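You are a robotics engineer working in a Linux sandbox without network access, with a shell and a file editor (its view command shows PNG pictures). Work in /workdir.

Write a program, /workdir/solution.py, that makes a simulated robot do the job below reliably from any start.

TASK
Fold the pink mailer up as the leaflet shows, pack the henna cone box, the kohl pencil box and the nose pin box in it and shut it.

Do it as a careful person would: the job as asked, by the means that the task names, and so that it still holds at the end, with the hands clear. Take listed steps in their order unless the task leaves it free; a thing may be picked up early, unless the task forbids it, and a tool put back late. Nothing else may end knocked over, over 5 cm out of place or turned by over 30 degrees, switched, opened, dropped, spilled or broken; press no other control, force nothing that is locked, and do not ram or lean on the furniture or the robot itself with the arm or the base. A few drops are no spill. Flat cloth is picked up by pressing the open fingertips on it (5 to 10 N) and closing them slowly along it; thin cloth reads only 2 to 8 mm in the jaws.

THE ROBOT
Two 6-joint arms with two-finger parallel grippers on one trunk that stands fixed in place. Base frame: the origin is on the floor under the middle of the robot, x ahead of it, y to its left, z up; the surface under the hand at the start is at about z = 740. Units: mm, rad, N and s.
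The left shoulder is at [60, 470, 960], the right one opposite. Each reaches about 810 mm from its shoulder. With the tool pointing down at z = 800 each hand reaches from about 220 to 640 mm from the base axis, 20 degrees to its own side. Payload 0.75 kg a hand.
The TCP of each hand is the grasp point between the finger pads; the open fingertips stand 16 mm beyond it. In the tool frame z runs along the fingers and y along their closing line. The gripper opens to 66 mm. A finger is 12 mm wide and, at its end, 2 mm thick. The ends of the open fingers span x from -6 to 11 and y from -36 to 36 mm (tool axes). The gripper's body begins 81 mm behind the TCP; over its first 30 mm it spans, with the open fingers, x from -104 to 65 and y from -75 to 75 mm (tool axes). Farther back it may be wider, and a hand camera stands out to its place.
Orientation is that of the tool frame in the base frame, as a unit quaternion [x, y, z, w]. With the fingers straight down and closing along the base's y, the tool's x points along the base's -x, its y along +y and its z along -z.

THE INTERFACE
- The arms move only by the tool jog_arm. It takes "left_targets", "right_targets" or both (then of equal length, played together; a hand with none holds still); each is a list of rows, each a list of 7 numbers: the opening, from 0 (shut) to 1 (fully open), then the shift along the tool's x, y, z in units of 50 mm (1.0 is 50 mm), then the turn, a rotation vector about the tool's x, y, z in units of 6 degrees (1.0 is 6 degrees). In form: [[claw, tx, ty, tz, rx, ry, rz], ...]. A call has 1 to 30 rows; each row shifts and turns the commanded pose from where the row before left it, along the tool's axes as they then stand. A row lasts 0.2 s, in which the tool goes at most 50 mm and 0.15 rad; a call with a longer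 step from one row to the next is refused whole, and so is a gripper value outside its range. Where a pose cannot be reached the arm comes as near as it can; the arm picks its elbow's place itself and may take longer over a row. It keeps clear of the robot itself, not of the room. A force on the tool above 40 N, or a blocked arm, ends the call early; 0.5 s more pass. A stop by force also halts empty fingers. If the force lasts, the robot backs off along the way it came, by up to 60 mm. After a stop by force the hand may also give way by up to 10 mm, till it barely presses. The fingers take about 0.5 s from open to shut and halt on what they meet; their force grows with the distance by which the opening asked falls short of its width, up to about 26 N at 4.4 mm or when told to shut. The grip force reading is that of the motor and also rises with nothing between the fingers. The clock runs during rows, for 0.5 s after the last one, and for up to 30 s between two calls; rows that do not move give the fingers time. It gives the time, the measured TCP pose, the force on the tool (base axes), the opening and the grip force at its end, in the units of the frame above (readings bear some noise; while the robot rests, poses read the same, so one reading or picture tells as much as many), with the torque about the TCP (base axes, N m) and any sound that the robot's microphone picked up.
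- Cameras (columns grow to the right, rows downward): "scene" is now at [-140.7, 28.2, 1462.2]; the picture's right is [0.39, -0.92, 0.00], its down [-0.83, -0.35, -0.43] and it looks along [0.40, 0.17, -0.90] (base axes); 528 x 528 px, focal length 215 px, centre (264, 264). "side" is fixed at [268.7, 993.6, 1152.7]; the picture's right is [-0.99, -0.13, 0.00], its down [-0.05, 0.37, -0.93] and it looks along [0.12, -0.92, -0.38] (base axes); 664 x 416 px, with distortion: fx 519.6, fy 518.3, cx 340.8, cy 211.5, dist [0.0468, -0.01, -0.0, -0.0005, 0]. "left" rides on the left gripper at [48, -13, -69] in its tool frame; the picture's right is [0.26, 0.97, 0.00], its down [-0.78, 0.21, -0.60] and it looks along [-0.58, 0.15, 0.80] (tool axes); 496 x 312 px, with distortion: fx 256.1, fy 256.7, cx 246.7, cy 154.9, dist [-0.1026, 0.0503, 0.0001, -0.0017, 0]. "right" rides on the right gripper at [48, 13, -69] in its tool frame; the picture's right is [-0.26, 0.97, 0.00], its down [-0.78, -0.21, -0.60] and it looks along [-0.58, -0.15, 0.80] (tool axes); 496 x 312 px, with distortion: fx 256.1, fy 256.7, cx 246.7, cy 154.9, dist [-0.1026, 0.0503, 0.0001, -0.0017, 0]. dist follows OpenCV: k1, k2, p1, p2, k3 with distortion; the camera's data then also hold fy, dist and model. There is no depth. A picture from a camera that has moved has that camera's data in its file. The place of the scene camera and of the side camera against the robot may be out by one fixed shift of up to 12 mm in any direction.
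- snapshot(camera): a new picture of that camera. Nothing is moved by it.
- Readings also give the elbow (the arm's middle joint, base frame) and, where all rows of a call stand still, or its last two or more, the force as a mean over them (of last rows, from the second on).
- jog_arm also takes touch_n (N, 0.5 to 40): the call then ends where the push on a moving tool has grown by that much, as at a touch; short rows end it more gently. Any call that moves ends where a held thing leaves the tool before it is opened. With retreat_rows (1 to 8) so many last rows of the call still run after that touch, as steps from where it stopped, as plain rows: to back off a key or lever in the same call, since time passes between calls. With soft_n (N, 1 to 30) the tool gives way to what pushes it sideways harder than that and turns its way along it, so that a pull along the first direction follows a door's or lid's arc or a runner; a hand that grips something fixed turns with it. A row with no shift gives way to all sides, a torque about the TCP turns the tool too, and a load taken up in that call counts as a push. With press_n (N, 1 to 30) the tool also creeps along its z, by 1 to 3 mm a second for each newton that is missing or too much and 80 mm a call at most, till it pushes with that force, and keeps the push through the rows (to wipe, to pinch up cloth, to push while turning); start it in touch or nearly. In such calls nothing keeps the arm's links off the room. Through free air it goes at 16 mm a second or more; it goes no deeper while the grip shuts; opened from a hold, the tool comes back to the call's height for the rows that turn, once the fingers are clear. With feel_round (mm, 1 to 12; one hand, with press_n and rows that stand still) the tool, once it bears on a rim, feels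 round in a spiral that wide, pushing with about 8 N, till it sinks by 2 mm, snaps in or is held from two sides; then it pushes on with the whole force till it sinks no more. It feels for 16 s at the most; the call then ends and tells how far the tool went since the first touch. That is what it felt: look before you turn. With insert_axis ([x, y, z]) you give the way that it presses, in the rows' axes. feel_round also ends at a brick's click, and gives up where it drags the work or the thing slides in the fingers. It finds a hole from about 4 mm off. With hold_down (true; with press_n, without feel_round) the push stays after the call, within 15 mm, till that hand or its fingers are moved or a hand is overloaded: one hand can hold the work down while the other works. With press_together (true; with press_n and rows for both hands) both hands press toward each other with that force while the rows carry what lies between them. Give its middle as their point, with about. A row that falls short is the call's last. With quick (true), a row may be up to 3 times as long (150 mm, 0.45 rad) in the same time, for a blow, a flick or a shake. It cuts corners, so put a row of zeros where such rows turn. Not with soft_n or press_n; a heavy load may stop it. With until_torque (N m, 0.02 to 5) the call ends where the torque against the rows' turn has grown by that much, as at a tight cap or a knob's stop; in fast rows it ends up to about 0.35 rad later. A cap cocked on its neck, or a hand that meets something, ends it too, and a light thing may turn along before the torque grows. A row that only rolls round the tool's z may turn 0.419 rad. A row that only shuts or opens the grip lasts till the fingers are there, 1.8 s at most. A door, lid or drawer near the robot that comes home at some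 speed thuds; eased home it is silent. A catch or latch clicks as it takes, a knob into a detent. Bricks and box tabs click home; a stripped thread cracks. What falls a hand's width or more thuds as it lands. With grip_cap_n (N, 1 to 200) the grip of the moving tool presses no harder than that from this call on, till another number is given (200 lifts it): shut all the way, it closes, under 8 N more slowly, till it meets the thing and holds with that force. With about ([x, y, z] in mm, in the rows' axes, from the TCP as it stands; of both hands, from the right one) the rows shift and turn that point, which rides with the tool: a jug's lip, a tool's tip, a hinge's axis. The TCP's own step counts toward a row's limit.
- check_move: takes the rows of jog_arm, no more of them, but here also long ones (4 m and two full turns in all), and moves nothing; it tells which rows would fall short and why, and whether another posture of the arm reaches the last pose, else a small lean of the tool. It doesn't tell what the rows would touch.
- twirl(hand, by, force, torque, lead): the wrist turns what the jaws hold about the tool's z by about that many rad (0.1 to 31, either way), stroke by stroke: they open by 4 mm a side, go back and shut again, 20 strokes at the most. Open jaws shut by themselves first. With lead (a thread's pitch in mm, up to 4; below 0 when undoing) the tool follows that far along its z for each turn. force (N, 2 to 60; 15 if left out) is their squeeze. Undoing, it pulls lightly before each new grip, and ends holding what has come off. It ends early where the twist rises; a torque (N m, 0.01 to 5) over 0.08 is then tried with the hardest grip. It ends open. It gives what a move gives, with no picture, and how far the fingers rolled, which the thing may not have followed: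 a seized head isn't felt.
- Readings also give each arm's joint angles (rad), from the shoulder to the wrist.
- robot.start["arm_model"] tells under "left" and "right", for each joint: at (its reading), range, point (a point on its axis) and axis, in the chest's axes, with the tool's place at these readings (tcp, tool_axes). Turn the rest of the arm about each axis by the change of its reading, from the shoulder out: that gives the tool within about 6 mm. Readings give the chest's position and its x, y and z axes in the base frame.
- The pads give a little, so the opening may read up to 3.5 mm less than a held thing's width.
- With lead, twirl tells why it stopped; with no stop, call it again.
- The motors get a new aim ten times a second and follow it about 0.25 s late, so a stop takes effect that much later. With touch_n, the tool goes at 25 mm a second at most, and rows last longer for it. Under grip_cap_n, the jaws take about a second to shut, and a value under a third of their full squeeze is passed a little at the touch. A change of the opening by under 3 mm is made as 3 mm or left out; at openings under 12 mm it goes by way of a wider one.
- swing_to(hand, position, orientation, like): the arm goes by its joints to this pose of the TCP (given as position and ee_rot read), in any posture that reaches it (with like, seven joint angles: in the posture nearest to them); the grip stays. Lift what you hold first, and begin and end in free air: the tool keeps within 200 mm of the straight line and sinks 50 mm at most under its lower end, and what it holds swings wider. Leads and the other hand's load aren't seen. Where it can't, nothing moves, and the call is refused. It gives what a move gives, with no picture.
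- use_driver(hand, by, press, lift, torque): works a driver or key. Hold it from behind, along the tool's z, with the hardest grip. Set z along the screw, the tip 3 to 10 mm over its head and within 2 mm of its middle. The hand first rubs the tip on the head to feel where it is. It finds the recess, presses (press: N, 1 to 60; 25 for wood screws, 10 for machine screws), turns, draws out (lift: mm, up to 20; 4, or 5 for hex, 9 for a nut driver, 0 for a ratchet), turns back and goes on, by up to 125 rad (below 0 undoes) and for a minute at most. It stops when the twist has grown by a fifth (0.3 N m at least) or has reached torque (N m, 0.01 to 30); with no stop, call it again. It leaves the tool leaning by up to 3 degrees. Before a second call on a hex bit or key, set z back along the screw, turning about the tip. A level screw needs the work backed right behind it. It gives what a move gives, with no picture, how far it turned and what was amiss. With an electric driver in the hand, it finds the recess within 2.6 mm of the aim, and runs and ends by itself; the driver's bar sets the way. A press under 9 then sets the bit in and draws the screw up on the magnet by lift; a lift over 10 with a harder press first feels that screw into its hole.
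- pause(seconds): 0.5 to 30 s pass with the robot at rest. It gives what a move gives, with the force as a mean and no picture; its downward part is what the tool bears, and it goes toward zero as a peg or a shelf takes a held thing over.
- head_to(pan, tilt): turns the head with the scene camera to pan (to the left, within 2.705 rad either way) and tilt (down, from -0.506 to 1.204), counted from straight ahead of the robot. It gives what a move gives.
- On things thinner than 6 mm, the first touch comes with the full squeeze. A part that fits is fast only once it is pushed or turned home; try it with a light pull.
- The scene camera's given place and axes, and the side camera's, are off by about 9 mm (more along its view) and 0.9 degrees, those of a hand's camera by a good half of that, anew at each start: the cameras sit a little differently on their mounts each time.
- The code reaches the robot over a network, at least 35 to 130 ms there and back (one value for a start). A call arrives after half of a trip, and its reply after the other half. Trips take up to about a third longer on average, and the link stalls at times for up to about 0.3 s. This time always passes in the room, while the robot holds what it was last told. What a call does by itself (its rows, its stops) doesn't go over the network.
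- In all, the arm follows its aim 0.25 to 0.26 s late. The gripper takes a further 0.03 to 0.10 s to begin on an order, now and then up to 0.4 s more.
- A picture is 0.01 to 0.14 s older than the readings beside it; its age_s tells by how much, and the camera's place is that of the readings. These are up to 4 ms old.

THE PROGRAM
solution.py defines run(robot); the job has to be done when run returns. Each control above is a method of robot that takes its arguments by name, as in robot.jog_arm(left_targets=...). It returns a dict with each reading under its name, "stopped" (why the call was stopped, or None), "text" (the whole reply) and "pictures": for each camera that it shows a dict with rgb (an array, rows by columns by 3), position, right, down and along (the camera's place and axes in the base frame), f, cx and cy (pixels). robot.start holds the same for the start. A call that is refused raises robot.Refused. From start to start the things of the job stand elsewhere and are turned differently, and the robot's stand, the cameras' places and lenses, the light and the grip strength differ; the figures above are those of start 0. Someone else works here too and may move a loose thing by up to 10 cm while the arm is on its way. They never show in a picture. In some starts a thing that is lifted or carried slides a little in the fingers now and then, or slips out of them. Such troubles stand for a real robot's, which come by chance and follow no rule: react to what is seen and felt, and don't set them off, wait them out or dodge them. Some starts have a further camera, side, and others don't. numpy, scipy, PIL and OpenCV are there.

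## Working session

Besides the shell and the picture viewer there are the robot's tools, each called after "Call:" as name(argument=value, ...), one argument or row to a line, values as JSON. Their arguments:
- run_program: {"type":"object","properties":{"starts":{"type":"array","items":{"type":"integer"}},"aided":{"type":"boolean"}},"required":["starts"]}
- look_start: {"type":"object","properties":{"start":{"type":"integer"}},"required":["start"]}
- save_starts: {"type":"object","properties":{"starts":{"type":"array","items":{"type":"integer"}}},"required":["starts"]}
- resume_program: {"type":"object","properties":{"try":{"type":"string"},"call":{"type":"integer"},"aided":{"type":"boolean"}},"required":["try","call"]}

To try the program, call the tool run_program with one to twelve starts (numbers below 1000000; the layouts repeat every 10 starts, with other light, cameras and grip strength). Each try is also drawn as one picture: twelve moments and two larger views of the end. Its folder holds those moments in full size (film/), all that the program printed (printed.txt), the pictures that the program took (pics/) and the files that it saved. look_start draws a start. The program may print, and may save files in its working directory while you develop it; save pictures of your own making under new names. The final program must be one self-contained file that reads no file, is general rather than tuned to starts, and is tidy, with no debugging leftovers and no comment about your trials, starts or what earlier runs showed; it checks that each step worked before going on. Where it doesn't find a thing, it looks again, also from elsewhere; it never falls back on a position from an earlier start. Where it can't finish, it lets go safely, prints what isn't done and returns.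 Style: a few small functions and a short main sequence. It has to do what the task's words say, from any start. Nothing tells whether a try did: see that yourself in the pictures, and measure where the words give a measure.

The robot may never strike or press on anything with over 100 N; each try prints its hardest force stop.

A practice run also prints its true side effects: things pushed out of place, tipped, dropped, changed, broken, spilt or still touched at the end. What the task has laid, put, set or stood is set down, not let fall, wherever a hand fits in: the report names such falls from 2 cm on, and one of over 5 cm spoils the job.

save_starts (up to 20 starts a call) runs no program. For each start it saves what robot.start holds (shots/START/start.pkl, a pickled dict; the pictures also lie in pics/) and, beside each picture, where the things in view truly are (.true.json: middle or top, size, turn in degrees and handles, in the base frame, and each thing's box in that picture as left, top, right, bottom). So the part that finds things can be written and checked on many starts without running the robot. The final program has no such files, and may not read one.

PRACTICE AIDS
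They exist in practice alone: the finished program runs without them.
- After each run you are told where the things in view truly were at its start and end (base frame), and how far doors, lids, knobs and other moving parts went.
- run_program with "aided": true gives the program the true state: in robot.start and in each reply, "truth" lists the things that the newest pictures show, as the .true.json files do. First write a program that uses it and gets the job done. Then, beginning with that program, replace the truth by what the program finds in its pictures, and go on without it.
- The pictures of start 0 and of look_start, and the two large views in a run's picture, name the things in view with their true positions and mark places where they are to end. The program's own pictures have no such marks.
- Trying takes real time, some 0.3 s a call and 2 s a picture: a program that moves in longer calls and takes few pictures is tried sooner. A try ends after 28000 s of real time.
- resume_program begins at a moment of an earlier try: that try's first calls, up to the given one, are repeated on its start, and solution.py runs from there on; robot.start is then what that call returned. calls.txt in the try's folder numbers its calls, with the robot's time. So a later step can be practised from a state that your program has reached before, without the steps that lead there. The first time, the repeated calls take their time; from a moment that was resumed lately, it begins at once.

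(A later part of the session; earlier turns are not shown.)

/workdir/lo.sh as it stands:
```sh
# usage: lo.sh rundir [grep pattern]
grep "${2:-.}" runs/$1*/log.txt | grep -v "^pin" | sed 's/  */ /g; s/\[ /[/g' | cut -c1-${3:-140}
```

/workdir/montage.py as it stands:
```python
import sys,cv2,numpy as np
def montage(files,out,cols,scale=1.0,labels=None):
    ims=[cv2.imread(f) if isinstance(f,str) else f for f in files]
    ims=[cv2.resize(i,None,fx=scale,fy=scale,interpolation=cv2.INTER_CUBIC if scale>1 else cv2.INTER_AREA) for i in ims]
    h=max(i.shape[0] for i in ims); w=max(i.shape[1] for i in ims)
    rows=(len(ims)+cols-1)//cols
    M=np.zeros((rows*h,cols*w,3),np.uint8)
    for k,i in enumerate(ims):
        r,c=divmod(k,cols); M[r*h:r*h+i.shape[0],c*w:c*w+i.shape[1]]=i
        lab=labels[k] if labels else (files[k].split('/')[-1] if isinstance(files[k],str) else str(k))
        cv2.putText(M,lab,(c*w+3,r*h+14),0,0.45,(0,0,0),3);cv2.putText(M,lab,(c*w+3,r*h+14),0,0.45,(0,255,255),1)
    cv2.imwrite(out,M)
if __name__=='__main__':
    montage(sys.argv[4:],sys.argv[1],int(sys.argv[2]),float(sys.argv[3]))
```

```bash
cd /workdir && for s in 27 28; do echo "== $s"; sh lo.sh 084_start$s . 200; done
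```

```text
== 27
calibrate [2. -0.6 1.1 -5.7 0.5 -4.6 -0.1 0.1 -0.4 0.1 -0.4 -0. 1.9 -0.5 1. -2.4 -2. -0.3 -0.5 -0.1 0.1 -0.2 0.4 0. 23.4 13.4 -0.8] [190, 182, 181, 73, 136, 157, 214, 165, 186, 71, 125, 176] 0.4598118
[1] == get_ready [291. 117.9 -7.1] F [-1 0 -3] [3 3 -1] gap 66 66
 at [288.7 118.9 -6.8] err t 65
spot kohl pencil box 4.4@[346.8 -159.8]
spot kohl pencil box 4.1@[335.9 -169.4]
spot kohl pencil box 2.4@[346.3 -155.8]
spot kohl pencil box 1.6@[345.7 -157.8]
box kohl [345.7 -157.8 65.8] err [-0.3 1.2] 1 tilt 0
lies kohl pencil box 10792 1.0
grip 27.2 [0. 0. -1.]
spot kohl pencil box 2.2@[270.9 -322.8]
box kohl [270.9 -322.8 90.9] err [0.9 1.2] 1 tilt 0
spot henna cone box 5.5@[364.1 474.3]
spot henna cone box
spot henna cone box 5.7@[362.3 495.2]
spot henna cone box 4.1@[366.3 470.2]
box henna [366.3 470.2 56.1] err [3.3 -0.8] 3 tilt 0
spot nose pin box 3.5@[577.2 -181.5]
spot nose pin box 3.1@[580.9 -179.2]
spot nose pin box
spot nose pin box 0.9@[578.7 -180.6]
box nose [578.7 -180.6 112.9] err [-1.3 2.4] -1 tilt 0
lies nose pin box 10785 1.0
grip 44.4 [0.2 0. -1. ]
spot nose pin box 1.3@[523.7 -266.2]
box nose [523.7 -266.2 -0.6] err [-1.3 1.8] -1 tilt 0
calibrate [1.9 -0.5 1.2 -5.7 0.5 -4.8 0. 0.1 -0.3 0.1 0. -0.1 1.9 -0.4 0.9 -2.5 -2. -0.4 -0.3 -0.3 0.1 -0.3 -0.1 0.1 23.2 13.8 -0.8 -0.4 -0.6 0. ] [262, 173, 184, 131, 137, 176, 267, 158, 169, 106, 13
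[2] == lay_out [373.4 13.6 -0.2] F [1 0 -2] [2 1 0] gap 66 66
 at [371.5 15.2 -0. ] err [-1.7 0.6 0.2] t 280
lift 0 48 36 36 36 36.0
[3] over [372.7 12.7 -0.1] Lfe=27 F [-3 8 -2] [3 4 27] gap 36 66
slip 3
lift -1 56 0 0.0
[4] over [377.6 10. -1. ] Lfe=9 F [0 -2 -3] [3 0 18] gap 0 66
lift -7 33 30 30 25 13 3 3.2
[5] over [377.7 10.6 -1.4] front=35 F [0 -1 1] [3 1 18] gap 28 66
meas 18 front 34 34.6
slip 6
lift -6 30 20 14 9 6 5 4.4
[6] over [377.4 10.6 -1.4] front=143 Lfe=-17 Rfe=-17 F [-6 -1 12] [4 2 17] gap 28 66
meas 21 front 84 82.8
[7] over [376.7 10.9 -1.4] Lfe=145 front=78 F [4 -1 -3] [2 3 18] gap 0 66
meas 24 Lfe 81 83.8
lift -3 39 29 25 14 2.4
[8] over [378.7 10.3 -2.5] Lbe=65 Lfe=84 F [-1 3 4] [3 0 18] gap 2 66
lift -5 16 12 6 6 5.6
[9] over [375.5 10.6 -0.8] Lbe=154 F [-1 1 2] [2 3 17] gap 28 66
meas 27 Lbe 92 90.3
[10] over [373.9 9. -0.7] Rfe=144 Lbe=90 F [6 -4 23] [3 1 1] gap 66 0
meas 30 Rfe 86 83.2
lift -8 40 35 32 17 4.4
[11] over [375.1 9.3 0. ] Rbe=68 Rfe=83 F [1 0 23] [2 0 0] gap 66 4
lift -8 14 10 7 6 5.2
[12] over [372.4 8.9 -1.3] Rbe=154 F [4 -4 20] [-1 -1 3] gap 66 28
meas 33 Rbe 91 90.1
[13] == fold_front_and_ears [370.9 11. -1.4] Rbe=90 F [4 -3 0] [3 3 -1] gap 66 28
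 at [370.1 10.7 -1.1] err [-2.1 1.9 0.2] t 774
lift -3 45 36 36 32 31.6
[14] over [371.2 10.4 -1.7] Li=19 Lt=19 F [-3 8 1] [4 2 22] gap 32 66
lift -1 42 26 16 11 7 6 5.6
[15] over [370.6 10. -1.3] Li=59 Lt=67 Lo=87 Lfe=89 F [-2 4 4] [5 2 18] gap 28 66
meas 38 Lo 51 48.6
meas 38 Li 61 32.3
[16] over [371.3 10.2 -1.8] front=92 Li=32 Lo=47 Lt=36 F [-9 2 5] [6 2 17] gap 0 66
meas 39 front 86 83.2
[17] == prep [369.2 9.1 -1.9] Lfe=84 F [3 -2 0] [3 3 -1] gap 0 66
 at [369.6 10.9 -1.6] err [-2.1 1.6 0.2] t 923
meas 42 back 86 86.3
slip 1
[18] closed [372.6 7.6 -3.9] Lfe=90 Li=109 Lo=90 Lt=71 Ro=2 front=84 F [1 -1 -4] [-1 -1 20] gap 9 2
Stopped: a move was cut short: out of reach. Not done: folding the back and side walls, folding the wings, packing the boxes, shutting the lid.
Traceback (most recent call last):
 File "/workdir/job.py", line 843, in run
 stage(rig)
 ~~~~~^^^^^
 File "/workdir/job.py", line 694, in fold_walls
 let_go(rig, right)
 ~~~~~~^^^^^^^^^^^^
 File "/workdir/job.py", line 374, in let_go
 rig.grip({arm: 30}, rows=3, grip_cap_n=200)
 ~~~~~~~~^^^^^^^^^^^^^^^^^^^^^^^^^^^^^^^^^^^
 File "/workdir/core.py", line 372, in grip
 self.play({arm: [[arm.opening / JAW] + [0] * 6] * rows for arm in openings}, **options)
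 ~~~~~~~~~^^^^^^^^^^^^^^^^^^^^^^^^^^^^^^^^^^^^^^^^^^^^^^^^^^^^^^^^^^^^^^^^^^^^^^^^^^^^^^
 File "/workdir/core.py", line 268, in play
 raise Stopped(f"a move was cut short: {stopped or 'out of reach'}")
core.Stopped: a move was cut short: out of reach
[19] failed [375.3 7.5 -2.6] Rfe=73 F [2 -4 -3] [0 -1 0] gap 8 30
== 28
calibrate [1.4 0.4 -0.7 -5.9 -3.7 16.9 -0.7 -0.3 -0.1 -0.3 0.2 0.4 -3.4 -0.9 0.9 9.3 -6.1 1.4 -0.4 -0. -0. -0.5 0.2 0. 3.3 18. 0.7] [225, 168, 148, 113, 110, 145, 250, 204, 226, 102, 153, 198] 0.47557
[1] == get_ready [354.1 17. -26.1] F [4 -3 1] [3 1 -2] gap 66 66
 at [359.1 18.5 -26.3] err t 58
spot kohl pencil box 3.6@[590.5 -279.8]
spot kohl pencil box 12.1@[593.7 -270.3]
spot kohl pencil box 2.9@[590. -278.8]
spot kohl pencil box 2.0@[590.4 -279.5]
box kohl [590.4 -279.5 94.5] err [6.4 0.5] 0 tilt 0
spot henna cone box 6.6@[619.7 277.9]
spot henna cone box 10.7@[630.4 277.2]
spot henna cone box 5.0@[615.5 275.6]
spot henna cone box 4.1@[616.7 277.6]
box henna [616.7 277.6 76. ] err [10.7 0.6] 2 tilt 0
spot nose pin box 2.6@[360. -233.4]
spot nose pin box 2.5@[361.5 -231.2]
spot nose pin box 3.0@[361.5 -234.9]
spot nose pin box 1.7@[360.2 -233.1]
box nose [360.2 -233.1 10.3] err [4.2 -0.1] 0 tilt 0
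lies nose pin box 11405 1.0
grip 44.0 [0. 0. -1.]
spot nose pin box 1.6@[361.5 -325.4]
box nose [361.5 -325.4 179.5] err [4.5 0.6] 0 tilt 0
calibrate [1.4 -0.2 0.2 -5.9 -4. 17.3 -0. -0. 0.2 -0.2 0.1 -0. -3.1 -0.2 0.3 9.3 -6.1 1.4 0. -0. -0.6 -0. -0.1 0. 2.5 18.4 0.8 -0.1 -0.5 -0.2] [252, 178, 183, 120, 140, 175, 260, 179, 205, 115, 143, 1
[2] == lay_out [367.4 13.3 -0.2] F [-4 2 -2] [4 3 2] gap 66 66
 at [371.9 15.8 -0.2] err [5.2 1.3 -0.1] t 229
lift -1 44 34 31 31 31.1
[3] over [367.6 12. -0.1] Lfe=27 F [-3 7 -2] [2 2 29] gap 31 66
lift 0 42 37 37 37 36.7
[4] over [367.6 11.9 -0.4] Lfe=25 front=22 F [-9 0 -5] [4 4 27] gap 37 66
lift 1 39 31 21 15 9 5 5.1
STOP y", line 498, in fold_front fold_over(rig, arm, M, 43, -1, 146) ~~~~~~~~~^^^^^^^^^^^^^^^^^^^^^^^^^^ File "/workdir/job.py", line 483, in fold_over rig.push(arm, way, settle=1) ~~~~~~~~^^^^^^^^^^^
meas 17 front 68 65.2
[5] over [366.7 7.9 -0.5] Lfe=136 front=56 F [3 -1 1] [-1 -3 16] gap 0 66
meas 20 Lfe 83 78.5
lift -8 0 0 0.0
[6] over [366.7 8. -0.5] F [2 -1 -2] [-3 -4 17] gap 0 66
LOC 21 fold_front_and_ears.fold_back_ear.stand_up [-4.3 2.2 -1.1]
lift -8 32 24 11 2 1.6
LOC 22 fold_front_and_ears.fold_back_ear.stand_up [-3.2 2.4 -0.9]
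[7] over [368.8 7. -1.8] Lbe=32 front=50 F [2 -2 1] [-4 -4 19] gap 28 66
meas 23 Lbe 37 32.0
lift -8 7 7 3 3.5
[8] over [364.4 11.6 -0.2] Lbe=76 F [4 -7 -6] [1 2 17] gap 4 66
lift -7 13 7 6 6 5.7
[9] over [362.7 11.9 0.5] Lbe=156 F [-1 2 2] [1 2 14] gap 28 66
meas 26 Lbe 93 91.2
[10] over [363.6 12.2 0.9] Lbe=91 Lfe=78 F [4 -2 20] [0 -1 2] gap 66 0
meas 29 Rfe -7 -1.5
[11] over [366.3 14. 1.4] F [4 0 21] [1 1 2] gap 66 0
meas 30 Rfe -1 -1.5
[12] over [367.8 15.4 1.7] F [5 1 22] [0 0 1] gap 66 0
meas 31 Rfe -7 -1.5
Stopped: the right hand could not fold front ear. Not done: folding the front wall and the ears, folding the back and side walls, folding the wings, packing the boxes, shutting the lid.
Traceback (most recent call last):
 File "/workdir/job.py", line 843, in run
 stage(rig)
 ~~~~~^^^^^
 File "/workdir/job.py", line 532, in fold_front_and_ears
 achieve(rig, fold_front_ear, arm, {('front ear', s): 84}, 60)
 ~~~~~~~^^^^^^^^^^^^^^^^^^^^^^^^^^^^^^^^^^^^^^^^^^^^^^^^^^^^^^
 File "/workdir/job.py", line 398, in achieve
 raise Failed(f"the {arm.name} hand could not {step.__name__.replace('_', ' ')}")
core.Failed: the right hand could not fold front ear
[13] failed [367.7 15.3 1.7] F [4 1 22] [4 2 -2] gap 66 0
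```

```bash
cd /workdir && for s in 29 32; do echo "== $s"; sh lo.sh 084_start$s . 200; done; cat boxes.py
```

```text
== 29
calibrate [0.9 -1.1 2.2 -0.3 -1.4 -4.1 -0.5 0. -0.5 -0.1 -0.6 0.1 -4.1 -1.7 2.1 8.7 5.3 3.3 0. 0.2 -0.2 0.2 -0.6 -0.2 7.5 7.3 0.2] [190, 177, 224, 104, 145, 189, 222, 172, 166, 98, 93, 142] 0.52835403
[1] == get_ready [297.1 84.9 12.6] F [0 0 -3] [3 3 0] gap 66 66
 at [293.8 84.7 12.2] err t 59
spot kohl pencil box 6.6@[582.5 -73.7]
spot kohl pencil box 4.8@[577.5 -74.5]
spot kohl pencil box 16.8@[598.5 -49.7]
spot kohl pencil box 2.1@[577.1 -70.4]
box kohl [577.1 -70.4 103.2] err [-3.9 -0.4] -1 tilt 0
Stopped: the kohl pencil box cannot be put aside. Not done: laying it out, folding the front wall and the ears, folding the back and side walls, folding the wings, packing the boxes, shutting the lid.
Traceback (most recent call last):
 File "/workdir/job.py", line 843, in run
 stage(rig)
 ~~~~~^^^^^
 File "/workdir/job.py", line 255, in lay_out
 clear_way(rig)
 ~~~~~~~~~^^^^^
 File "/workdir/job.py", line 165, in clear_way
 put_aside(rig, arm, name, box)
 ~~~~~~~~~^^^^^^^^^^^^^^^^^^^^^
 File "/workdir/job.py", line 147, in put_aside
 raise Failed(f'the {name} cannot be put aside')
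core.Failed: the kohl pencil box cannot be put aside
[2] failed [297.3 84.9 12.7] F [-3 2 -2] [-7 -5 -1] gap 66 66
== 32
calibrate [-2.3 0.9 -1.5 6.2 9.9 3.9 0.1 -0.4 -1.8 -0.2 -0.9 0.3 -2.8 -0.3 1.7 5.8 6.8 -15.9 0.1 0.5 -0.8 0.4 -0.6 -0.3 -6. -9.6 -0.7] [221, 156, 132, 133, 77, 133, 228, 175, 170, 69, 99, 169] 0.65152
[1] == get_ready [352.8 43. -30.5] F [2 -1 -1] [3 5 1] gap 66 66
 at [346. 42.7 -30.7] err t 56
spot kohl pencil box 4.2@[439.9 -185.7]
spot kohl pencil box
spot kohl pencil box 1.7@[437.5 -179.7]
spot kohl pencil box 0.8@[435.6 -181.1]
box kohl [435.6 -181.1 22.9] err [-6.4 -0.1] 0 tilt 3
lies kohl pencil box 10460 1.0
grip 27.7 [0. 0. -1.]
spot kohl pencil box 2.3@[313.1 -339.3]
box kohl [313.1 -339.3 89.9] err [-8.9 -0.3] 0 tilt 0
spot henna cone box
spot henna cone box
spot henna cone box
spot henna cone box 7.3@[607.8 469.1]
spot henna cone box 3.4@[608.5 461.9]
spot henna cone box
spot henna cone box 3.3@[604.2 466. ]
box henna [604.2 466. 1. ] err [-3.8 -3. ] 1 tilt 0
spot nose pin box 2.7@[983.2 -540.3] 3.3@[605.9 -110.8]
spot nose pin box 4.2@[610.2 -117.2]
spot nose pin box 1.4@[607.1 -110.2]
spot nose pin box 4.9@[613. -105.3]
box nose [613. -105.3 124.2] err [2. 3.7] 2 tilt 4
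lies nose pin box 11341 1.0
grip 54.5 [-0. -0.4 -0.9]
spot nose pin box 1.4@[555.3 -252.4]
box nose [555.3 -252.4 -1.6] err [-8.7 -3.4] -1 tilt 0
calibrate [-2.3 0.9 -0.9 6.6 9.8 4.3 0.5 0. -0.8 0.1 -0. -0.2 -2.5 0.3 1.2 6. 6.8 -16.1 0.3 0. -0.6 0.2 0. 0. -7. -9.8 -0.6 -3.7 -1.9 1. ] [239, 182, 202, 127, 143, 174, 265, 169, 176, 118, 139, 171] 
[2] == lay_out [380. 18. 1.1] F [0 0 -3] [4 3 0] gap 66 66
 at [372.3 17.6 0.9] err [-6.9 -0.7 -0.2] t 273
lift -1 48 14 0 0.0
[3] over [379.5 15.6 1.3] F [0 1 -3] [1 2 27] gap 0 66
lift -2 36 31 31 16 0.0
[4] over [379.5 15.6 1.3] F [-1 0 -3] [1 1 29] gap 0 66
lift -3 32 26 25 25 25 14 3 3.2
[5] over [378.3 14.1 1.2] front=37 F [-4 6 1] [5 4 28] gap 28 66
meas 18 front 38 36.9
lift -4 39 24 16 12 8 6 5.6
[6] over [378.3 14. 1.2] front=140 Lfe=-10 Rfe=-10 F [-10 5 7] [6 6 24] gap 29 66
meas 21 front 86 80.9
[7] over [374.9 10.9 1.4] Lfe=142 front=76 F [2 0 1] [6 5 26] gap 0 65
meas 24 Lfe 85 82.0
lift -1 37 32 32 32 32.0
[8] over [375.7 10.3 0.8] Lbe=31 Lfe=82 F [-4 7 0] [5 4 25] gap 32 66
lift -1 36 20 11 7 4 4.0
[9] over [374.4 10. 1.6] Lbe=151 F [-2 2 2] [5 4 25] gap 28 66
meas 27 Lbe 88 87.7
[10] over [372.9 8.4 1.8] Rfe=146 Lbe=88 F [0 -2 24] [2 0 1] gap 66 0
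meas 30 Rfe 85 84.1
lift -1 36 29 26 23 23.0
[11] over [375.3 9. 3. ] Rbe=38 Rfe=84 F [0 2 24] [-5 -8 1] gap 66 23
lift 1 36 16 10 8 6 5.4
[12] over [375.3 9. 2.9] Rbe=152 F [-1 1 24] [0 0 2] gap 66 28
meas 33 Rbe 90 88.6
[13] == fold_front_and_ears [373.7 10. 3. ] Rbe=89 F [4 -2 0] [3 2 -2] gap 66 28
 at [367.6 8.8 2.8] err [-7.8 -0. -0.1] t 725
lift -1 44 35 35 35 34.7
[14] over [372.7 8.8 3. ] Li=15 Lt=15 F [-4 8 -2] [5 4 26] gap 35 66
lift -1 38 36 36 36 30 20 1 1.4
[15] over [373.1 8. 2.9] Lt=-0 F [-3 4 0] [5 5 25] gap 28 66
meas 38 Lo 1 None
meas 38 Li 47 None
lift -2 37 23 16 12 12.1
[16] over [373.2 8.1 2.9] Li=45 Lt=3 Lo=4 F [0 -1 -5] [4 4 26] gap 12 66
lift -1 42 24 16 13 9 6 4 4.1
STOP _side rig.move({arm: [(at(90, 5, 3, 28), 28)]}, pace=4, free=False) ~~~~~~~~^^^^^^^^^^^^^^^^^^^^^^^^^^^^^^^^^^^^^^^^^^^^^^^^^^^^^ File "/workdir/core.py", line 308, in move self.play(rows) ~~~~~~
meas 41 Lo 37 38.3
meas 41 Li 43 31.9
[17] over [376.5 9.1 2.1] Lfe=88 front=92 Lo=35 Li=32 F [-7 5 2] [-3 -4 14] gap 0 66
meas 42 front 86 81.3
[18] == prep [376.4 9. 2.1] Lfe=82 F [4 -2 1] [4 3 -1] gap 0 66
 at [369.3 9. 2.2] err [-7.5 -0.1 0.1] t 947
meas 45 back 86 86.9
STOP py", line 338, in push self.move({arm: part}, pace, free=False, loaded=True) ~~~~~~~~~^^^^^^^^^^^^^^^^^^^^^^^^^^^^^^^^^^^^^^^^^^^^ File "/workdir/core.py", line 308, in move self.play(rows) ~~~~~
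slip 2
STOP n self.move({arm: way[min(done, len(way) - 1):] for arm, way in ways.items()}, pace, False, exact, loaded) ~~~~~~~~~^^^^^^^^^^^^^^^^^^^^^^^^^^^^^^^^^^^^^^^^^^^^^^^^^^^^^^^^^^^^^^^^^^^^^^^^^^^^^^^
STOP py", line 338, in push self.move({arm: part}, pace, free=False, loaded=True) ~~~~~~~~~^^^^^^^^^^^^^^^^^^^^^^^^^^^^^^^^^^^^^^^^^^^^ File "/workdir/core.py", line 308, in move self.play(rows) ~~~~~
Stopped: the left side wall does not close. Not done: folding the back and side walls, folding the wings, packing the boxes, shutting the lid.
Traceback (most recent call last):
 File "/workdir/job.py", line 843, in run
 stage(rig)
 ~~~~~^^^^^
 File "/workdir/job.py", line 693, in fold_walls
 close_side(rig, left)
 ~~~~~~~~~~^^^^^^^^^^^
 File "/workdir/job.py", line 633, in close_side
 raise Failed(f'the {arm.name} side wall does not close')
core.Failed: the left side wall does not close
[19] failed [382.3 2.7 2.3] Rbe=92 Lt=1 Lfe=87 Lo=77 back=88 F [0 0 -3] [1 -4 19] gap 56 2
from core import *

# name: size, and the least and the most of its hue, saturation and brightness against the table
BOXES = {'kohl pencil box': ((130, 28, 16), (218, 0.4, 0.2), (252, 1, 9)),
         'henna cone box': ((125, 40, 18), (110, 0.3, 0.2), (168, 1, 9)),
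         'nose pin box': ((55, 45, 18), (33, 0.4, 0.5), (68, 1, 9))}


def corners(size):
    return np.array(list(itertools.product((-0.5, 0.5), (-0.5, 0.5), (0, 1)))) * size


def kernel(size):
    return cv2.getStructuringElement(cv2.MORPH_ELLIPSE, (size, size))


def colour_blobs(picture, name):
    """The pixels of each patch in the colour of a box."""
    _, least, most = BOXES[name]
    mask = cv2.inRange(picture.hsv, least, most) & (picture.hsv[..., 1] * picture.hsv[..., 2] > 0.14)
    mask = mask & (cv2.blur(np.float32(mask), (3, 3)) > 0.3)
    count, labels = cv2.connectedComponents(cv2.dilate(mask, kernel(5)))
    hue = (picture.hsv[..., 0] - least[0]) / (most[0] - least[0])
    blobs = [np.argwhere(mask & (labels == k)) for k in range(1, count)]
    return [blob[:, ::-1] + 0.5 for blob in blobs if len(blob) > 25 and 0.2 < np.median(hue[tuple(blob.T)]) < 0.8]


def fit_box(picture, size, blob, level):
    """The frame of a box that fills this patch, and by how many mm its outline misses that of the patch."""
    ways = np.array([(np.cos(a), np.sin(a)) for a in np.radians(range(0, 360, 15))])
    rim = blob[(blob @ ways.T).argmax(0)]
    seen, extent = sample(picture.clear, rim) > 0.5, (rim * ways).sum(1) + 0.5
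    middle = picture.on_level([blob.mean(0)], level + size[2])[0]
    scale = np.linalg.norm(middle - picture.place[:3, 3]) / picture.data['f']
    if seen.sum() < 8 or not 0.15 < len(blob) * scale ** 2 / (size[0] * size[1]) < 4:
        return np.inf, None

    def misses(x):
        outline = picture.pixels(carry(flat(*x, level), corners(size)))
        over = np.nan_to_num((outline @ ways.T).max(0) - extent, nan=50) * scale
        return np.where(seen, over, np.minimum(over, 0.02 * over))
    fit = min((least_squares(misses, [*middle[:2], yaw]) for yaw in (0, 45, 90, 135)), key=lambda f: f.cost)
    return np.sqrt(2 * fit.cost / seen.sum()), flat(*fit.x, level)


def spot_box(picture, name, level, worst):
    """What looks like this box in the picture, as its outline's miss and its frame, the likeliest first."""
    fits = [fit_box(picture, BOXES[name][0], blob, level) for blob in colour_blobs(picture, name)]
    print('spot', name, *[f'{miss:.1f}@{box[:2, 3]}' for miss, box in fits if miss < worst + 4 and abs(box[1, 3]) < 640])  # dbg
    return sorted((fit for fit in fits if fit[0] < worst and apart(fit[1], HOME)[0] < 680), key=lambda fit: fit[0])


def lies_at(picture, name, box):
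    """Whether the colour of this box shows at its place, and does not reach out beyond it."""
    size, shares = BOXES[name][0], []
    for blob in colour_blobs(picture, name):
        points = [carry(np.linalg.inv(box), picture.on_level(blob, box[2, 3] + z)) for z in (0, 6, 12, size[2])]
        inside = np.all(np.abs(points)[..., :2] < np.add(size[:2], 20) / 2, axis=2).any(0)
        shares += list(inside) if inside.any() else []
    print('lies', name, len(shares), np.mean(shares or [0]).round(2))  # dbg
    return len(shares) > 500 and np.mean(shares) > 0.93
```

```bash
cd /workdir && ls runs/084_start32 | head -100 | tr '\n' ' '; grep -n -i "stop\|reach" runs/084_start32/calls.txt | cut -c1-260 | head; grep -n -i "stop\|reach" runs/084_start28/calls.txt | cut -c1-260 | head; grep -n -i "stop\|reach" runs/084_start27/calls.txt | cut -c1-400| head; cat vl.py; cat dry.py
```

```text
calls.txt film film.png log.txt pics printed.txt s001_==_get_ready_side.jpg s002_==_lay_out_side.jpg s003_over_side.jpg s004_over_side.jpg s005_over_side.jpg s006_over_side.jpg s007_over_side.jpg s008_over_side.jpg s009_over_side.jpg s010_over_side.jpg s011_over_side.jpg s012_over_side.jpg s013_==_fold_front_and_ears_side.jpg s014_over_side.jpg s015_over_side.jpg s016_over_side.jpg s017_over_side.jpg s018_==_prep_side.jpg s019_failed_side.jpg solution.py state_fold_front_and_ears.pkl state_get_ready.pkl state_lay_out.pkl state_prep.pkl view001.pkl view002.pkl view003.pkl view004.pkl view005.pkl view006.pkl view007.pkl view008.pkl view009.pkl view010.pkl view011.pkl view012.pkl view013.pkl view014.pkl view015.pkl view016.pkl view017.pkl view018.pkl view019.pkl view020.pkl view021.pkl view022.pkl view023.pkl view024.pkl view025.pkl view026.pkl view027.pkl view028.pkl view029.pkl view030.pkl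 view031.pkl view032.pkl view033.pkl view034.pkl view035.pkl view036.pkl view037.pkl view038.pkl view039.pkl view040.pkl view041.pkl view042.pkl view043.pkl view044.pkl view045.pkl view046.pkl view047.pkl view048.pkl from dev import *
import glob,sys
for f in sorted(glob.glob(f'runs/{sys.argv[1]}*/view*.pkl'))[int(sys.argv[2])-1:int(sys.argv[3])]:
    v=pickle.load(open(f,'rb'));B=v['fit'][0]
    print(f[-7:-4],v['tag'][-22:],pose(v['B']),pose(B),fmt(v['A'],sys.argv[4] if len(sys.argv)>4 else None),*[f"{carry(np.linalg.inv(B),a['tip'][:3,3])}F{a['force'].round().astype(int)}" for a in v['arms']])
from clear import *
import job,types,sys,copy
class Fake(Rig):
    def __init__(s,base):
        Rig.__init__(s,types.SimpleNamespace(start=_st_,pause=lambda **k:0));s.base=base;s.log=[]
        for a in s.arms: a.goal=a.q=a.command=a.solve(parked(a),a.zero,anew=1)
        s.fitted={**BOX,'lid':-55,('wing',1):0,('wing',-1):0}
    def step(s,rows,goals,pace=48):
        for a,q in goals.items(): a.goal=q;rows.setdefault(a,[]).append(0)
        s.log.append([(a.goal,a.opening) for a in s.arms])
    def play(s,rows,**k):
        s.clicked=True
        for a in s.arms: a.q=a.goal;a.gap=max(a.opening,8);a.force=np.array([0,0,36.])
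    def peek(s,*a,**k): pass
    mark=peek
import clear;_st_=clear._st
job.locate=lambda rig,*o:rig.base;job.stands=lambda *a:True;job.print=lambda *a:0
def held(h,side):
    def f(r):
        with h(r,r.arms[side]): pass
    return f
def wing(k,lid):
    def f(r): r.fitted['lid']=lid;fold_wing(r,r.arms[k])
    return f
S={'loosen':loosen_front,'pinF':lambda r:pin(r,r.right,posed((50,-30,3),40,-80,180),26,90),'front':lambda r:fold_front(r,r.left),
 'pinR':lambda r:pin(r,r.right,posed((50,-45,3),25,-60,180)),'pinL':lambda r:pin(r,r.left,posed((50,45,3),25,60,180)),
 'straighten':lambda r:straighten_front(r,r.left),'raise_back':raise_back,'bend':lambda r:bend_lid_back(r,r.right),'square':square_up}
for k,n in enumerate('LR'):
    for f in (fold_front_ear,fold_back_ear,crease_side): S[f.__name__+n]=lambda r,f=f,k=k:f(r,r.arms[k])
    S['close+latch'+n]=lambda r,k=k:(close_side(r,r.arms[k]),latch_side(r,r.arms[k]))
    for lid in (-60,-44): S[f'wing{n}{lid}']=wing(k,lid)
for f in (raise_lid,crease_flap,lower_lid,tuck_flap): S[f.__name__]=lambda r,f=f:f(r,r.left)
def ok(f,d):
    try: r=Fake(HOME@flat(*d,0));f(r);return r
    except Failed as e: return None
if __name__=='__main__':
    for n,f in S.items():
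        if sys.argv[1:] and not any(a in n for a in sys.argv[1:]): continue
        bad=[]
        for sx,sy,sw in itertools.product((-1,1),repeat=3):
            if not ok(f,(20*sx,20*sy,8*sw)):
                lim=max([t for t in (0,0.25,0.5,0.75) if ok(f,np.array((20*sx,20*sy,8*sw))*t)],default=-1);bad.append(''.join('-+'[s>0] for s in (sx,sy,sw))+f':{lim}')
        print(n,*bad,flush=True)
```

```bash
cd /workdir && head -3 runs/084_start32/calls.txt | cut -c1-300; cat runs/084_start32/printed.txt | cut -c1-300; python vl.py 084_start32 35 42; python vl.py 084_start28 14 18;  python montage.py v/a.png 3 0.7 runs/084_start32/s01[4-9]*.jpg
```

```text
1 1.8 s swing_to
2 3.7 s swing_to
3 4.9 s head_to
Stopped: the left side wall does not close. Not done: folding the back and side walls, folding the wings, packing the boxes, shutting the lid.
035 fold_walls.pin [372.9   9.2   3.2] [365.6   8.5   3.1] Rbe=89 Rfe=84 front=76 Lbe=88 Lfe=82 [-20.9 274.3 221.3]F[ 4 -4  0] [ 38.3 -40.6   2.5]F[ 8  9 20]
036 s.crease_side.stand_up [372.7   8.7   3. ] [365.2   8.6   3. ] Rbe=89 Li=-1 Rfe=84 Lt=-1 Lo=1 front=76 Lfe=82 [  0.5 198.2  77.5]F[ 0  1 -3] [ 38.7 -41.3   2.8]F[ 6  4 24]
037 s.crease_side.stand_up [373.2   8.    2.9] [365.5   8.1   3. ] Li=36 Rbe=89 Lo=1 Lfe=82 Rfe=84 Lbe=88 front=76 [ -1.3 154.   47.1]F[-4  4  0] [ 39.1 -41.4   2.7]F[ 4  4 27]
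038 fold_walls.stands [373.1   8.    2.9] [365.4   9.    2.9] Rbe=89 Rfe=84 front=76 Lfe=82 Lbe=88 [  0.9 114.8 149.4]F[-1  0 -2] [ 39.2 -42.2   2.7]F[ 5  5 27]
039 s.crease_side.stand_up [373.1   8.    2.9] [365.4   7.7   3. ] Rbe=88 Li=36 Rfe=84 Lt=1 front=76 Lfe=82 [ -0.9 201.1  79.7]F[ 0  1 -3] [ 39.1 -41.1   2.7]F[ 4  4 26]
040 s.crease_side.stand_up [373.2   8.1   2.9] [365.5   7.9   2.9] Li=70 Lt=10 Rbe=88 Lo=8 Lfe=82 Rfe=84 Lbe=88 front=76 [ -0.8 155.   46.4]F[-4  6  1] [ 39.1 -41.2   2.7]F[ 3  3 25]
041 fold_walls.stands [374.1   7.7   3.5] [366.8   7.3   3.5] Rbe=88 Ro=1 Li=32 Rfe=84 Lt=1 front=76 Lfe=82 Lo=38 [ -0.5  99.6 131.3]F[ 0  0 -2] [ 39.3 -40.4   3.8]F[-8 -9 16]
042 fold_walls.stands [376.5   9.1   2.1] [369.3   9.    2.2] Rbe=88 Rfe=84 front=81 Lfe=82 Rw=1 Lbe=88 [-88.   56.  129.1]F[ 0  1 -3] [ 39.5 -41.5   3.3]F[-4 -6 14]
014 old_front_and_ears.pin [367.5  11.   -0.2] [373.2  13.5  -0.1] Lfe=10 front=7 [-88.3 111.3  77.7]F[ 0  1 -4] [ 51.4 -30.    6.9]F[ 4  6 25]
015 rs.fold_front.stand_up [367.5  11.   -0.2] [372.9  13.4  -0.2] Lfe=10 front=7 [-88.1 111.3  77.7]F[ 0  1 -4] [ 51.7 -29.8   6.9]F[ 4  6 25]
016 rs.fold_front.stand_up [369.6  10.1  -0.8] [374.3  12.6  -0.8] front=76 Lfe=10 [-54.4  17.6  45. ]F[-8  6  2] [ 50.5 -29.9   5.8]F[ 4  5 26]
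017 _front_and_ears.stands [369.5   9.5  -0.8] [373.3  12.2  -1. ] Rbe=1 front=65 Rw=1 Lfe=7 [-22.6  14.9 136.7]F[ 0  1 -3] [ 51.8 -30.2   6.4]F[ 6  4 16]
018 _and_ears.pin.approach [366.4   7.9  -0.4] [371.5  10.2  -0.4] front=65 Rbe=1 Lfe=7 Rw=1 Lt=1 [-20.2  16.6 137.3]F[ 0  1 -3] [ 53.9 -41.1 128. ]F[ 0  1 -2]
```

View /workdir/v/a.png

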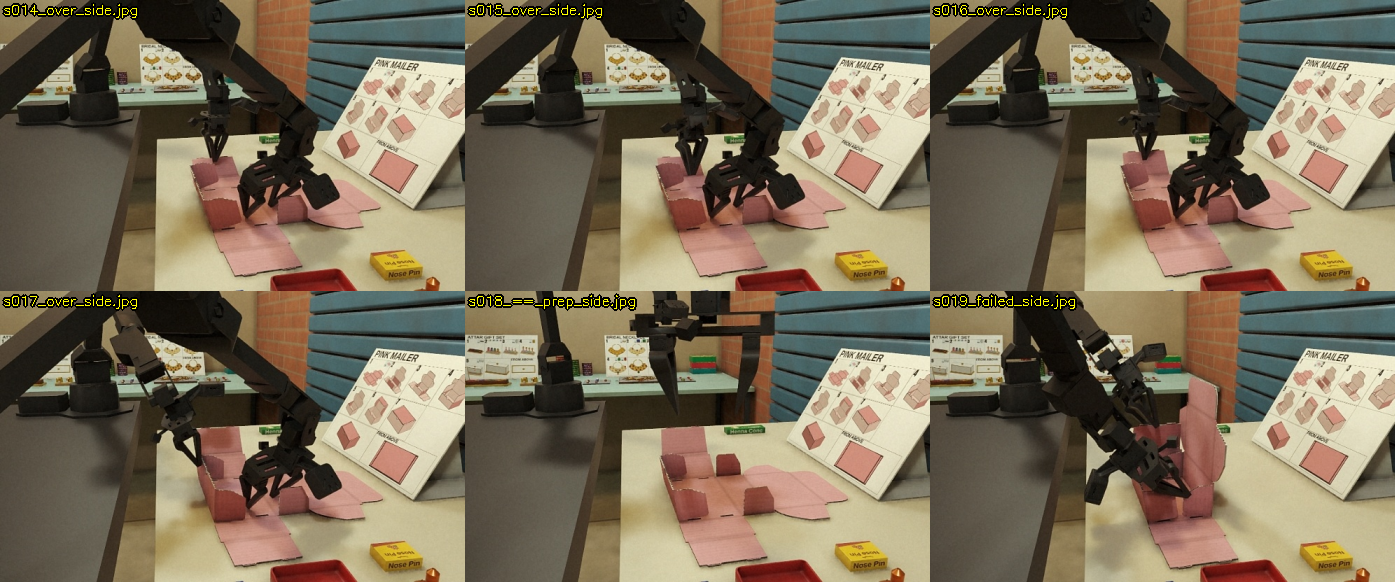

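```bash
cd /workdir && grep -h STOP runs/084_start32/log.txt runs/084_start28/log.txt | sed 's/.*core.Stopped//' | cut -c1-250; ls runs | tail -30 | tr '\n' ' '; df -h /workdir | tail -1
```

```text
: a move was cut short: stopped in row 2 (right hand): the force on the tool passed its limit at 40 N (the readings are from after the stop); the commanded pose is now the measured one 
: a move was cut short: stopped in row 2 (left hand): the force on the tool passed its limit at 40 N (the readings are from after the stop); the commanded pose is now the measured one 
: a move was cut short: stopped in row 10 (left hand): the force on the tool passed its limit at 40 N (the readings are from after the stop); the commanded pose is now the measured one 
: a move was cut short: stopped in row 2 (left hand): the force on the tool passed its limit at 40 N (the readings are from after the stop); the commanded pose is now the measured one 
: a move was cut short: stopped in row 5 (right hand): the force on the tool passed its limit at 40 N (the readings are from after the stop); the commanded pose is now the measured one 
 CREASE MODEL: constant yield moment (~0.28 Nm/165mm), spring-back 0.36*max+7.5; fingertip outside mu~0.5. Flap couple crease OK (061 crease_flap=753, rest 66). Tuck needs lid pre-set (shut it with flap outside, hold 4 s).
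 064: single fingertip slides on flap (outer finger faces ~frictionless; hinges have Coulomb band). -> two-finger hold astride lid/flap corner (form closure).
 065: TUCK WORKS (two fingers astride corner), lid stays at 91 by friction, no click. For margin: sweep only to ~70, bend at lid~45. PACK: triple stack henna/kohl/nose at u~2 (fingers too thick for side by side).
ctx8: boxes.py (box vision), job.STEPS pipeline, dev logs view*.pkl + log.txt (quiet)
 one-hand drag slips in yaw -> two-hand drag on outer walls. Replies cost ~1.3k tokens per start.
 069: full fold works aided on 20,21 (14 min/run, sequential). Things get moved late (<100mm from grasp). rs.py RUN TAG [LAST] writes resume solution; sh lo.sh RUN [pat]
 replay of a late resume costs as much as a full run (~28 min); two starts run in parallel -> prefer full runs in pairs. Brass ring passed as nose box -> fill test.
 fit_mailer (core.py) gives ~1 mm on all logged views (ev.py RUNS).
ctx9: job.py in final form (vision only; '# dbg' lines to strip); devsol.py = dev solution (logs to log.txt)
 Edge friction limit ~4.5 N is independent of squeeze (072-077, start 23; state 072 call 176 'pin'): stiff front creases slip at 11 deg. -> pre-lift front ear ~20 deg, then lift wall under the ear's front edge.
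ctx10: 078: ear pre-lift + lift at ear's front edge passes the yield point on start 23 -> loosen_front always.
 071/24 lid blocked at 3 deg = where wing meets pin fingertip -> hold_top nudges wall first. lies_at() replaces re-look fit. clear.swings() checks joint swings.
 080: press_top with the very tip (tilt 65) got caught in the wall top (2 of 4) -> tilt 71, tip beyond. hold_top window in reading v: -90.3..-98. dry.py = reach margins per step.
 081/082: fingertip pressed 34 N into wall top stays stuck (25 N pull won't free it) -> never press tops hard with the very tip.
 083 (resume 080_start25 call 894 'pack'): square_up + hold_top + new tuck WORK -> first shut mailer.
066_start13 067_start12 068_start20 068_start21 069_start20 069_start21 070_start20 071_start22 071_start23 071_start24 071_start25 072_start23 073_start23 074_start23 075_start23 076_start23 077_start23 078_start23 079_start23 080_start22 080_start23 080_start24 080_start25 081_start24 082_start24 083_start25 084_start27 084_start28 084_start29 084_start32 /dev/vda        252G  3.2G   78G   4% /
```

```bash
cd /workdir && grep -h -A1 "^lift" runs/07[2-9]*/log.txt runs/08[0-3]*/log.txt | grep -v "^--" | sed 's/  */ /g; s/\[ /[/g; s/over \[[^]]*\]//; s/ F \[.*//' | tr '\n' '|' | cut -c1-6000
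```

```text
lift 1 48 34 34 35 34.6|[1]  Lfe=26|lift 1 41 36 36 36 36.3|[2]  Lfe=23 front=22|lift 1 42 34 26 17 15.2|[4]  front=39|lift 1 45 30 22 15 10 6 4 4.3|[5]  front=145 Lfe=-24 Rfe=-24|lift -2 48 2 0.0|[3] |lift -2 33 30 0 0.0|[4] |lift -3 29 27 26 26 26 19 3 2.7|[5]  front=38|lift -2 36 25 17 13 8 5 4.8|[6]  front=140 Lfe=-11 Rfe=-11|lift 0 43 35 33 33 33.0|[8]  Lbe=32 Lfe=80|lift 0 37 20 12 7 5 3.9|[9]  Lbe=153|lift 1 40 30 30 30 29.5|[11]  Rbe=31 Rfe=83|lift 0 40 24 13 6 5 4.9|[12]  Rbe=152|lift -1 38 32 32 32 32.1|[14]  Li=14 Lt=14|lift -2 41 34 34 34 27 4 4.1|[15]  Li=112 Lt=11 Lo=91 Lfe=91|lift -1 43 29 29 29 28.7|[22]  Ri=15 Rt=14|lift -1 38 32 32 32 31 10 3 2.9|[23]  Ri=114 Rt=11 Ro=90 Rbe=90 Rfe=90|lift 0 46 34 34 34 34.0|[3]  Lfe=28|lift -1 0 0 0.0|[4]  Lfe=9|lift -5 34 28 27 26 0 0.0|lift -7 35 31 18 9 6 5.9|[5]  front=142 Lfe=-17 Rfe=-16|lift 0 0 0 0.0|[7]  Lfe=81|lift -3 33 26 26 18 2 2.0|[8]  Lbe=35|lift 1 17 12 9 8 4.3|[9]  Lbe=73|lift 1 18 14 11 9 6 5.6|[10]  Lbe=157|lift -8 35 27 20 0 0.0|[12]  Rbe=26 Rfe=82|lift -8 17 12 9 5 5.0|[13]  Rbe=155|lift -5 44 34 31 24 8.9|[15]  Li=40 Lt=20|lift -6 36 22 16 12 10 7 5 4.6|[16]  Li=101 Lt=29 Lo=87 Lfe=89|lift 0 38 27 27 27 26.7|[23]  Ri=15|lift -1 37 29 29 29 13 4 4.0|[24]  Li=105 Ri=111 Lt=75 Rt=14 Ro=90 Rfe=90 front=87|lift -2 51 38 39 39 38.6|[3]  Lfe=29|lift -1 48 39 38 39 38.6|[4]  Lfe=26 front=22|lift 1 43 29 27 21 15 4 4.3|[5]  front=142 Lfe=-16 Rfe=-14|lift 1 43 37 34 32 32.2|[7]  Lbe=28 Lfe=82|lift 1 0 0 0.0|lift 1 0 0 0.0|lift 0 42 38 35 25 3 3.4|[8]  Lbe=153|lift 1 43 36 33 33 32.6|[10]  Rbe=30 Rfe=86|lift 1 42 32 18 5 5.4|[11]  Rbe=158|lift -2 43 36 36 36 35.6|[13]  Li=14 Lt=15|lift -2 45 37 38 38 27 4 3.8|[14]  Li=114 Lt=11 Lo=90 Lfe=90|lift -2 40 32 32 32 32.3|[21]  Ri=16 Rt=15|lift -3 48 41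 41 39 28 4 3.1|[22]  Ri=114 Ro=90 Rfe=90|lift 1 46 14 0 0.0|[3] |lift -1 33 24 24 24 24.5|[4]  Lfe=3 front=22|lift 1 39 31 25 23 11 4 4.3|[5]  front=142 Lfe=-15 Rfe=-15|lift 1 41 29 29 29 28.8|[7]  Lbe=35 Lfe=83|lift 1 32 18 12 8 5 4.8|[8]  Lbe=156|lift -1 39 34 34 34 33.6|[10]  Rbe=33 Rfe=82|lift 0 36 16 7 4 3.8|[11]  Rbe=153|lift -2 44 32 32 32 32.4|[13]  Li=14 Lt=14|lift -1 39 30 30 30 16 5 4.6|[14]  Li=112 Lo=90 Lfe=90|lift -2 37 34 34 34 33.8|[21]  Ri=16 Rt=17|lift 1 41 36 33 25 9 5 4.8|[22]  Ri=58 Rt=62 Ro=90 Rfe=90|
```

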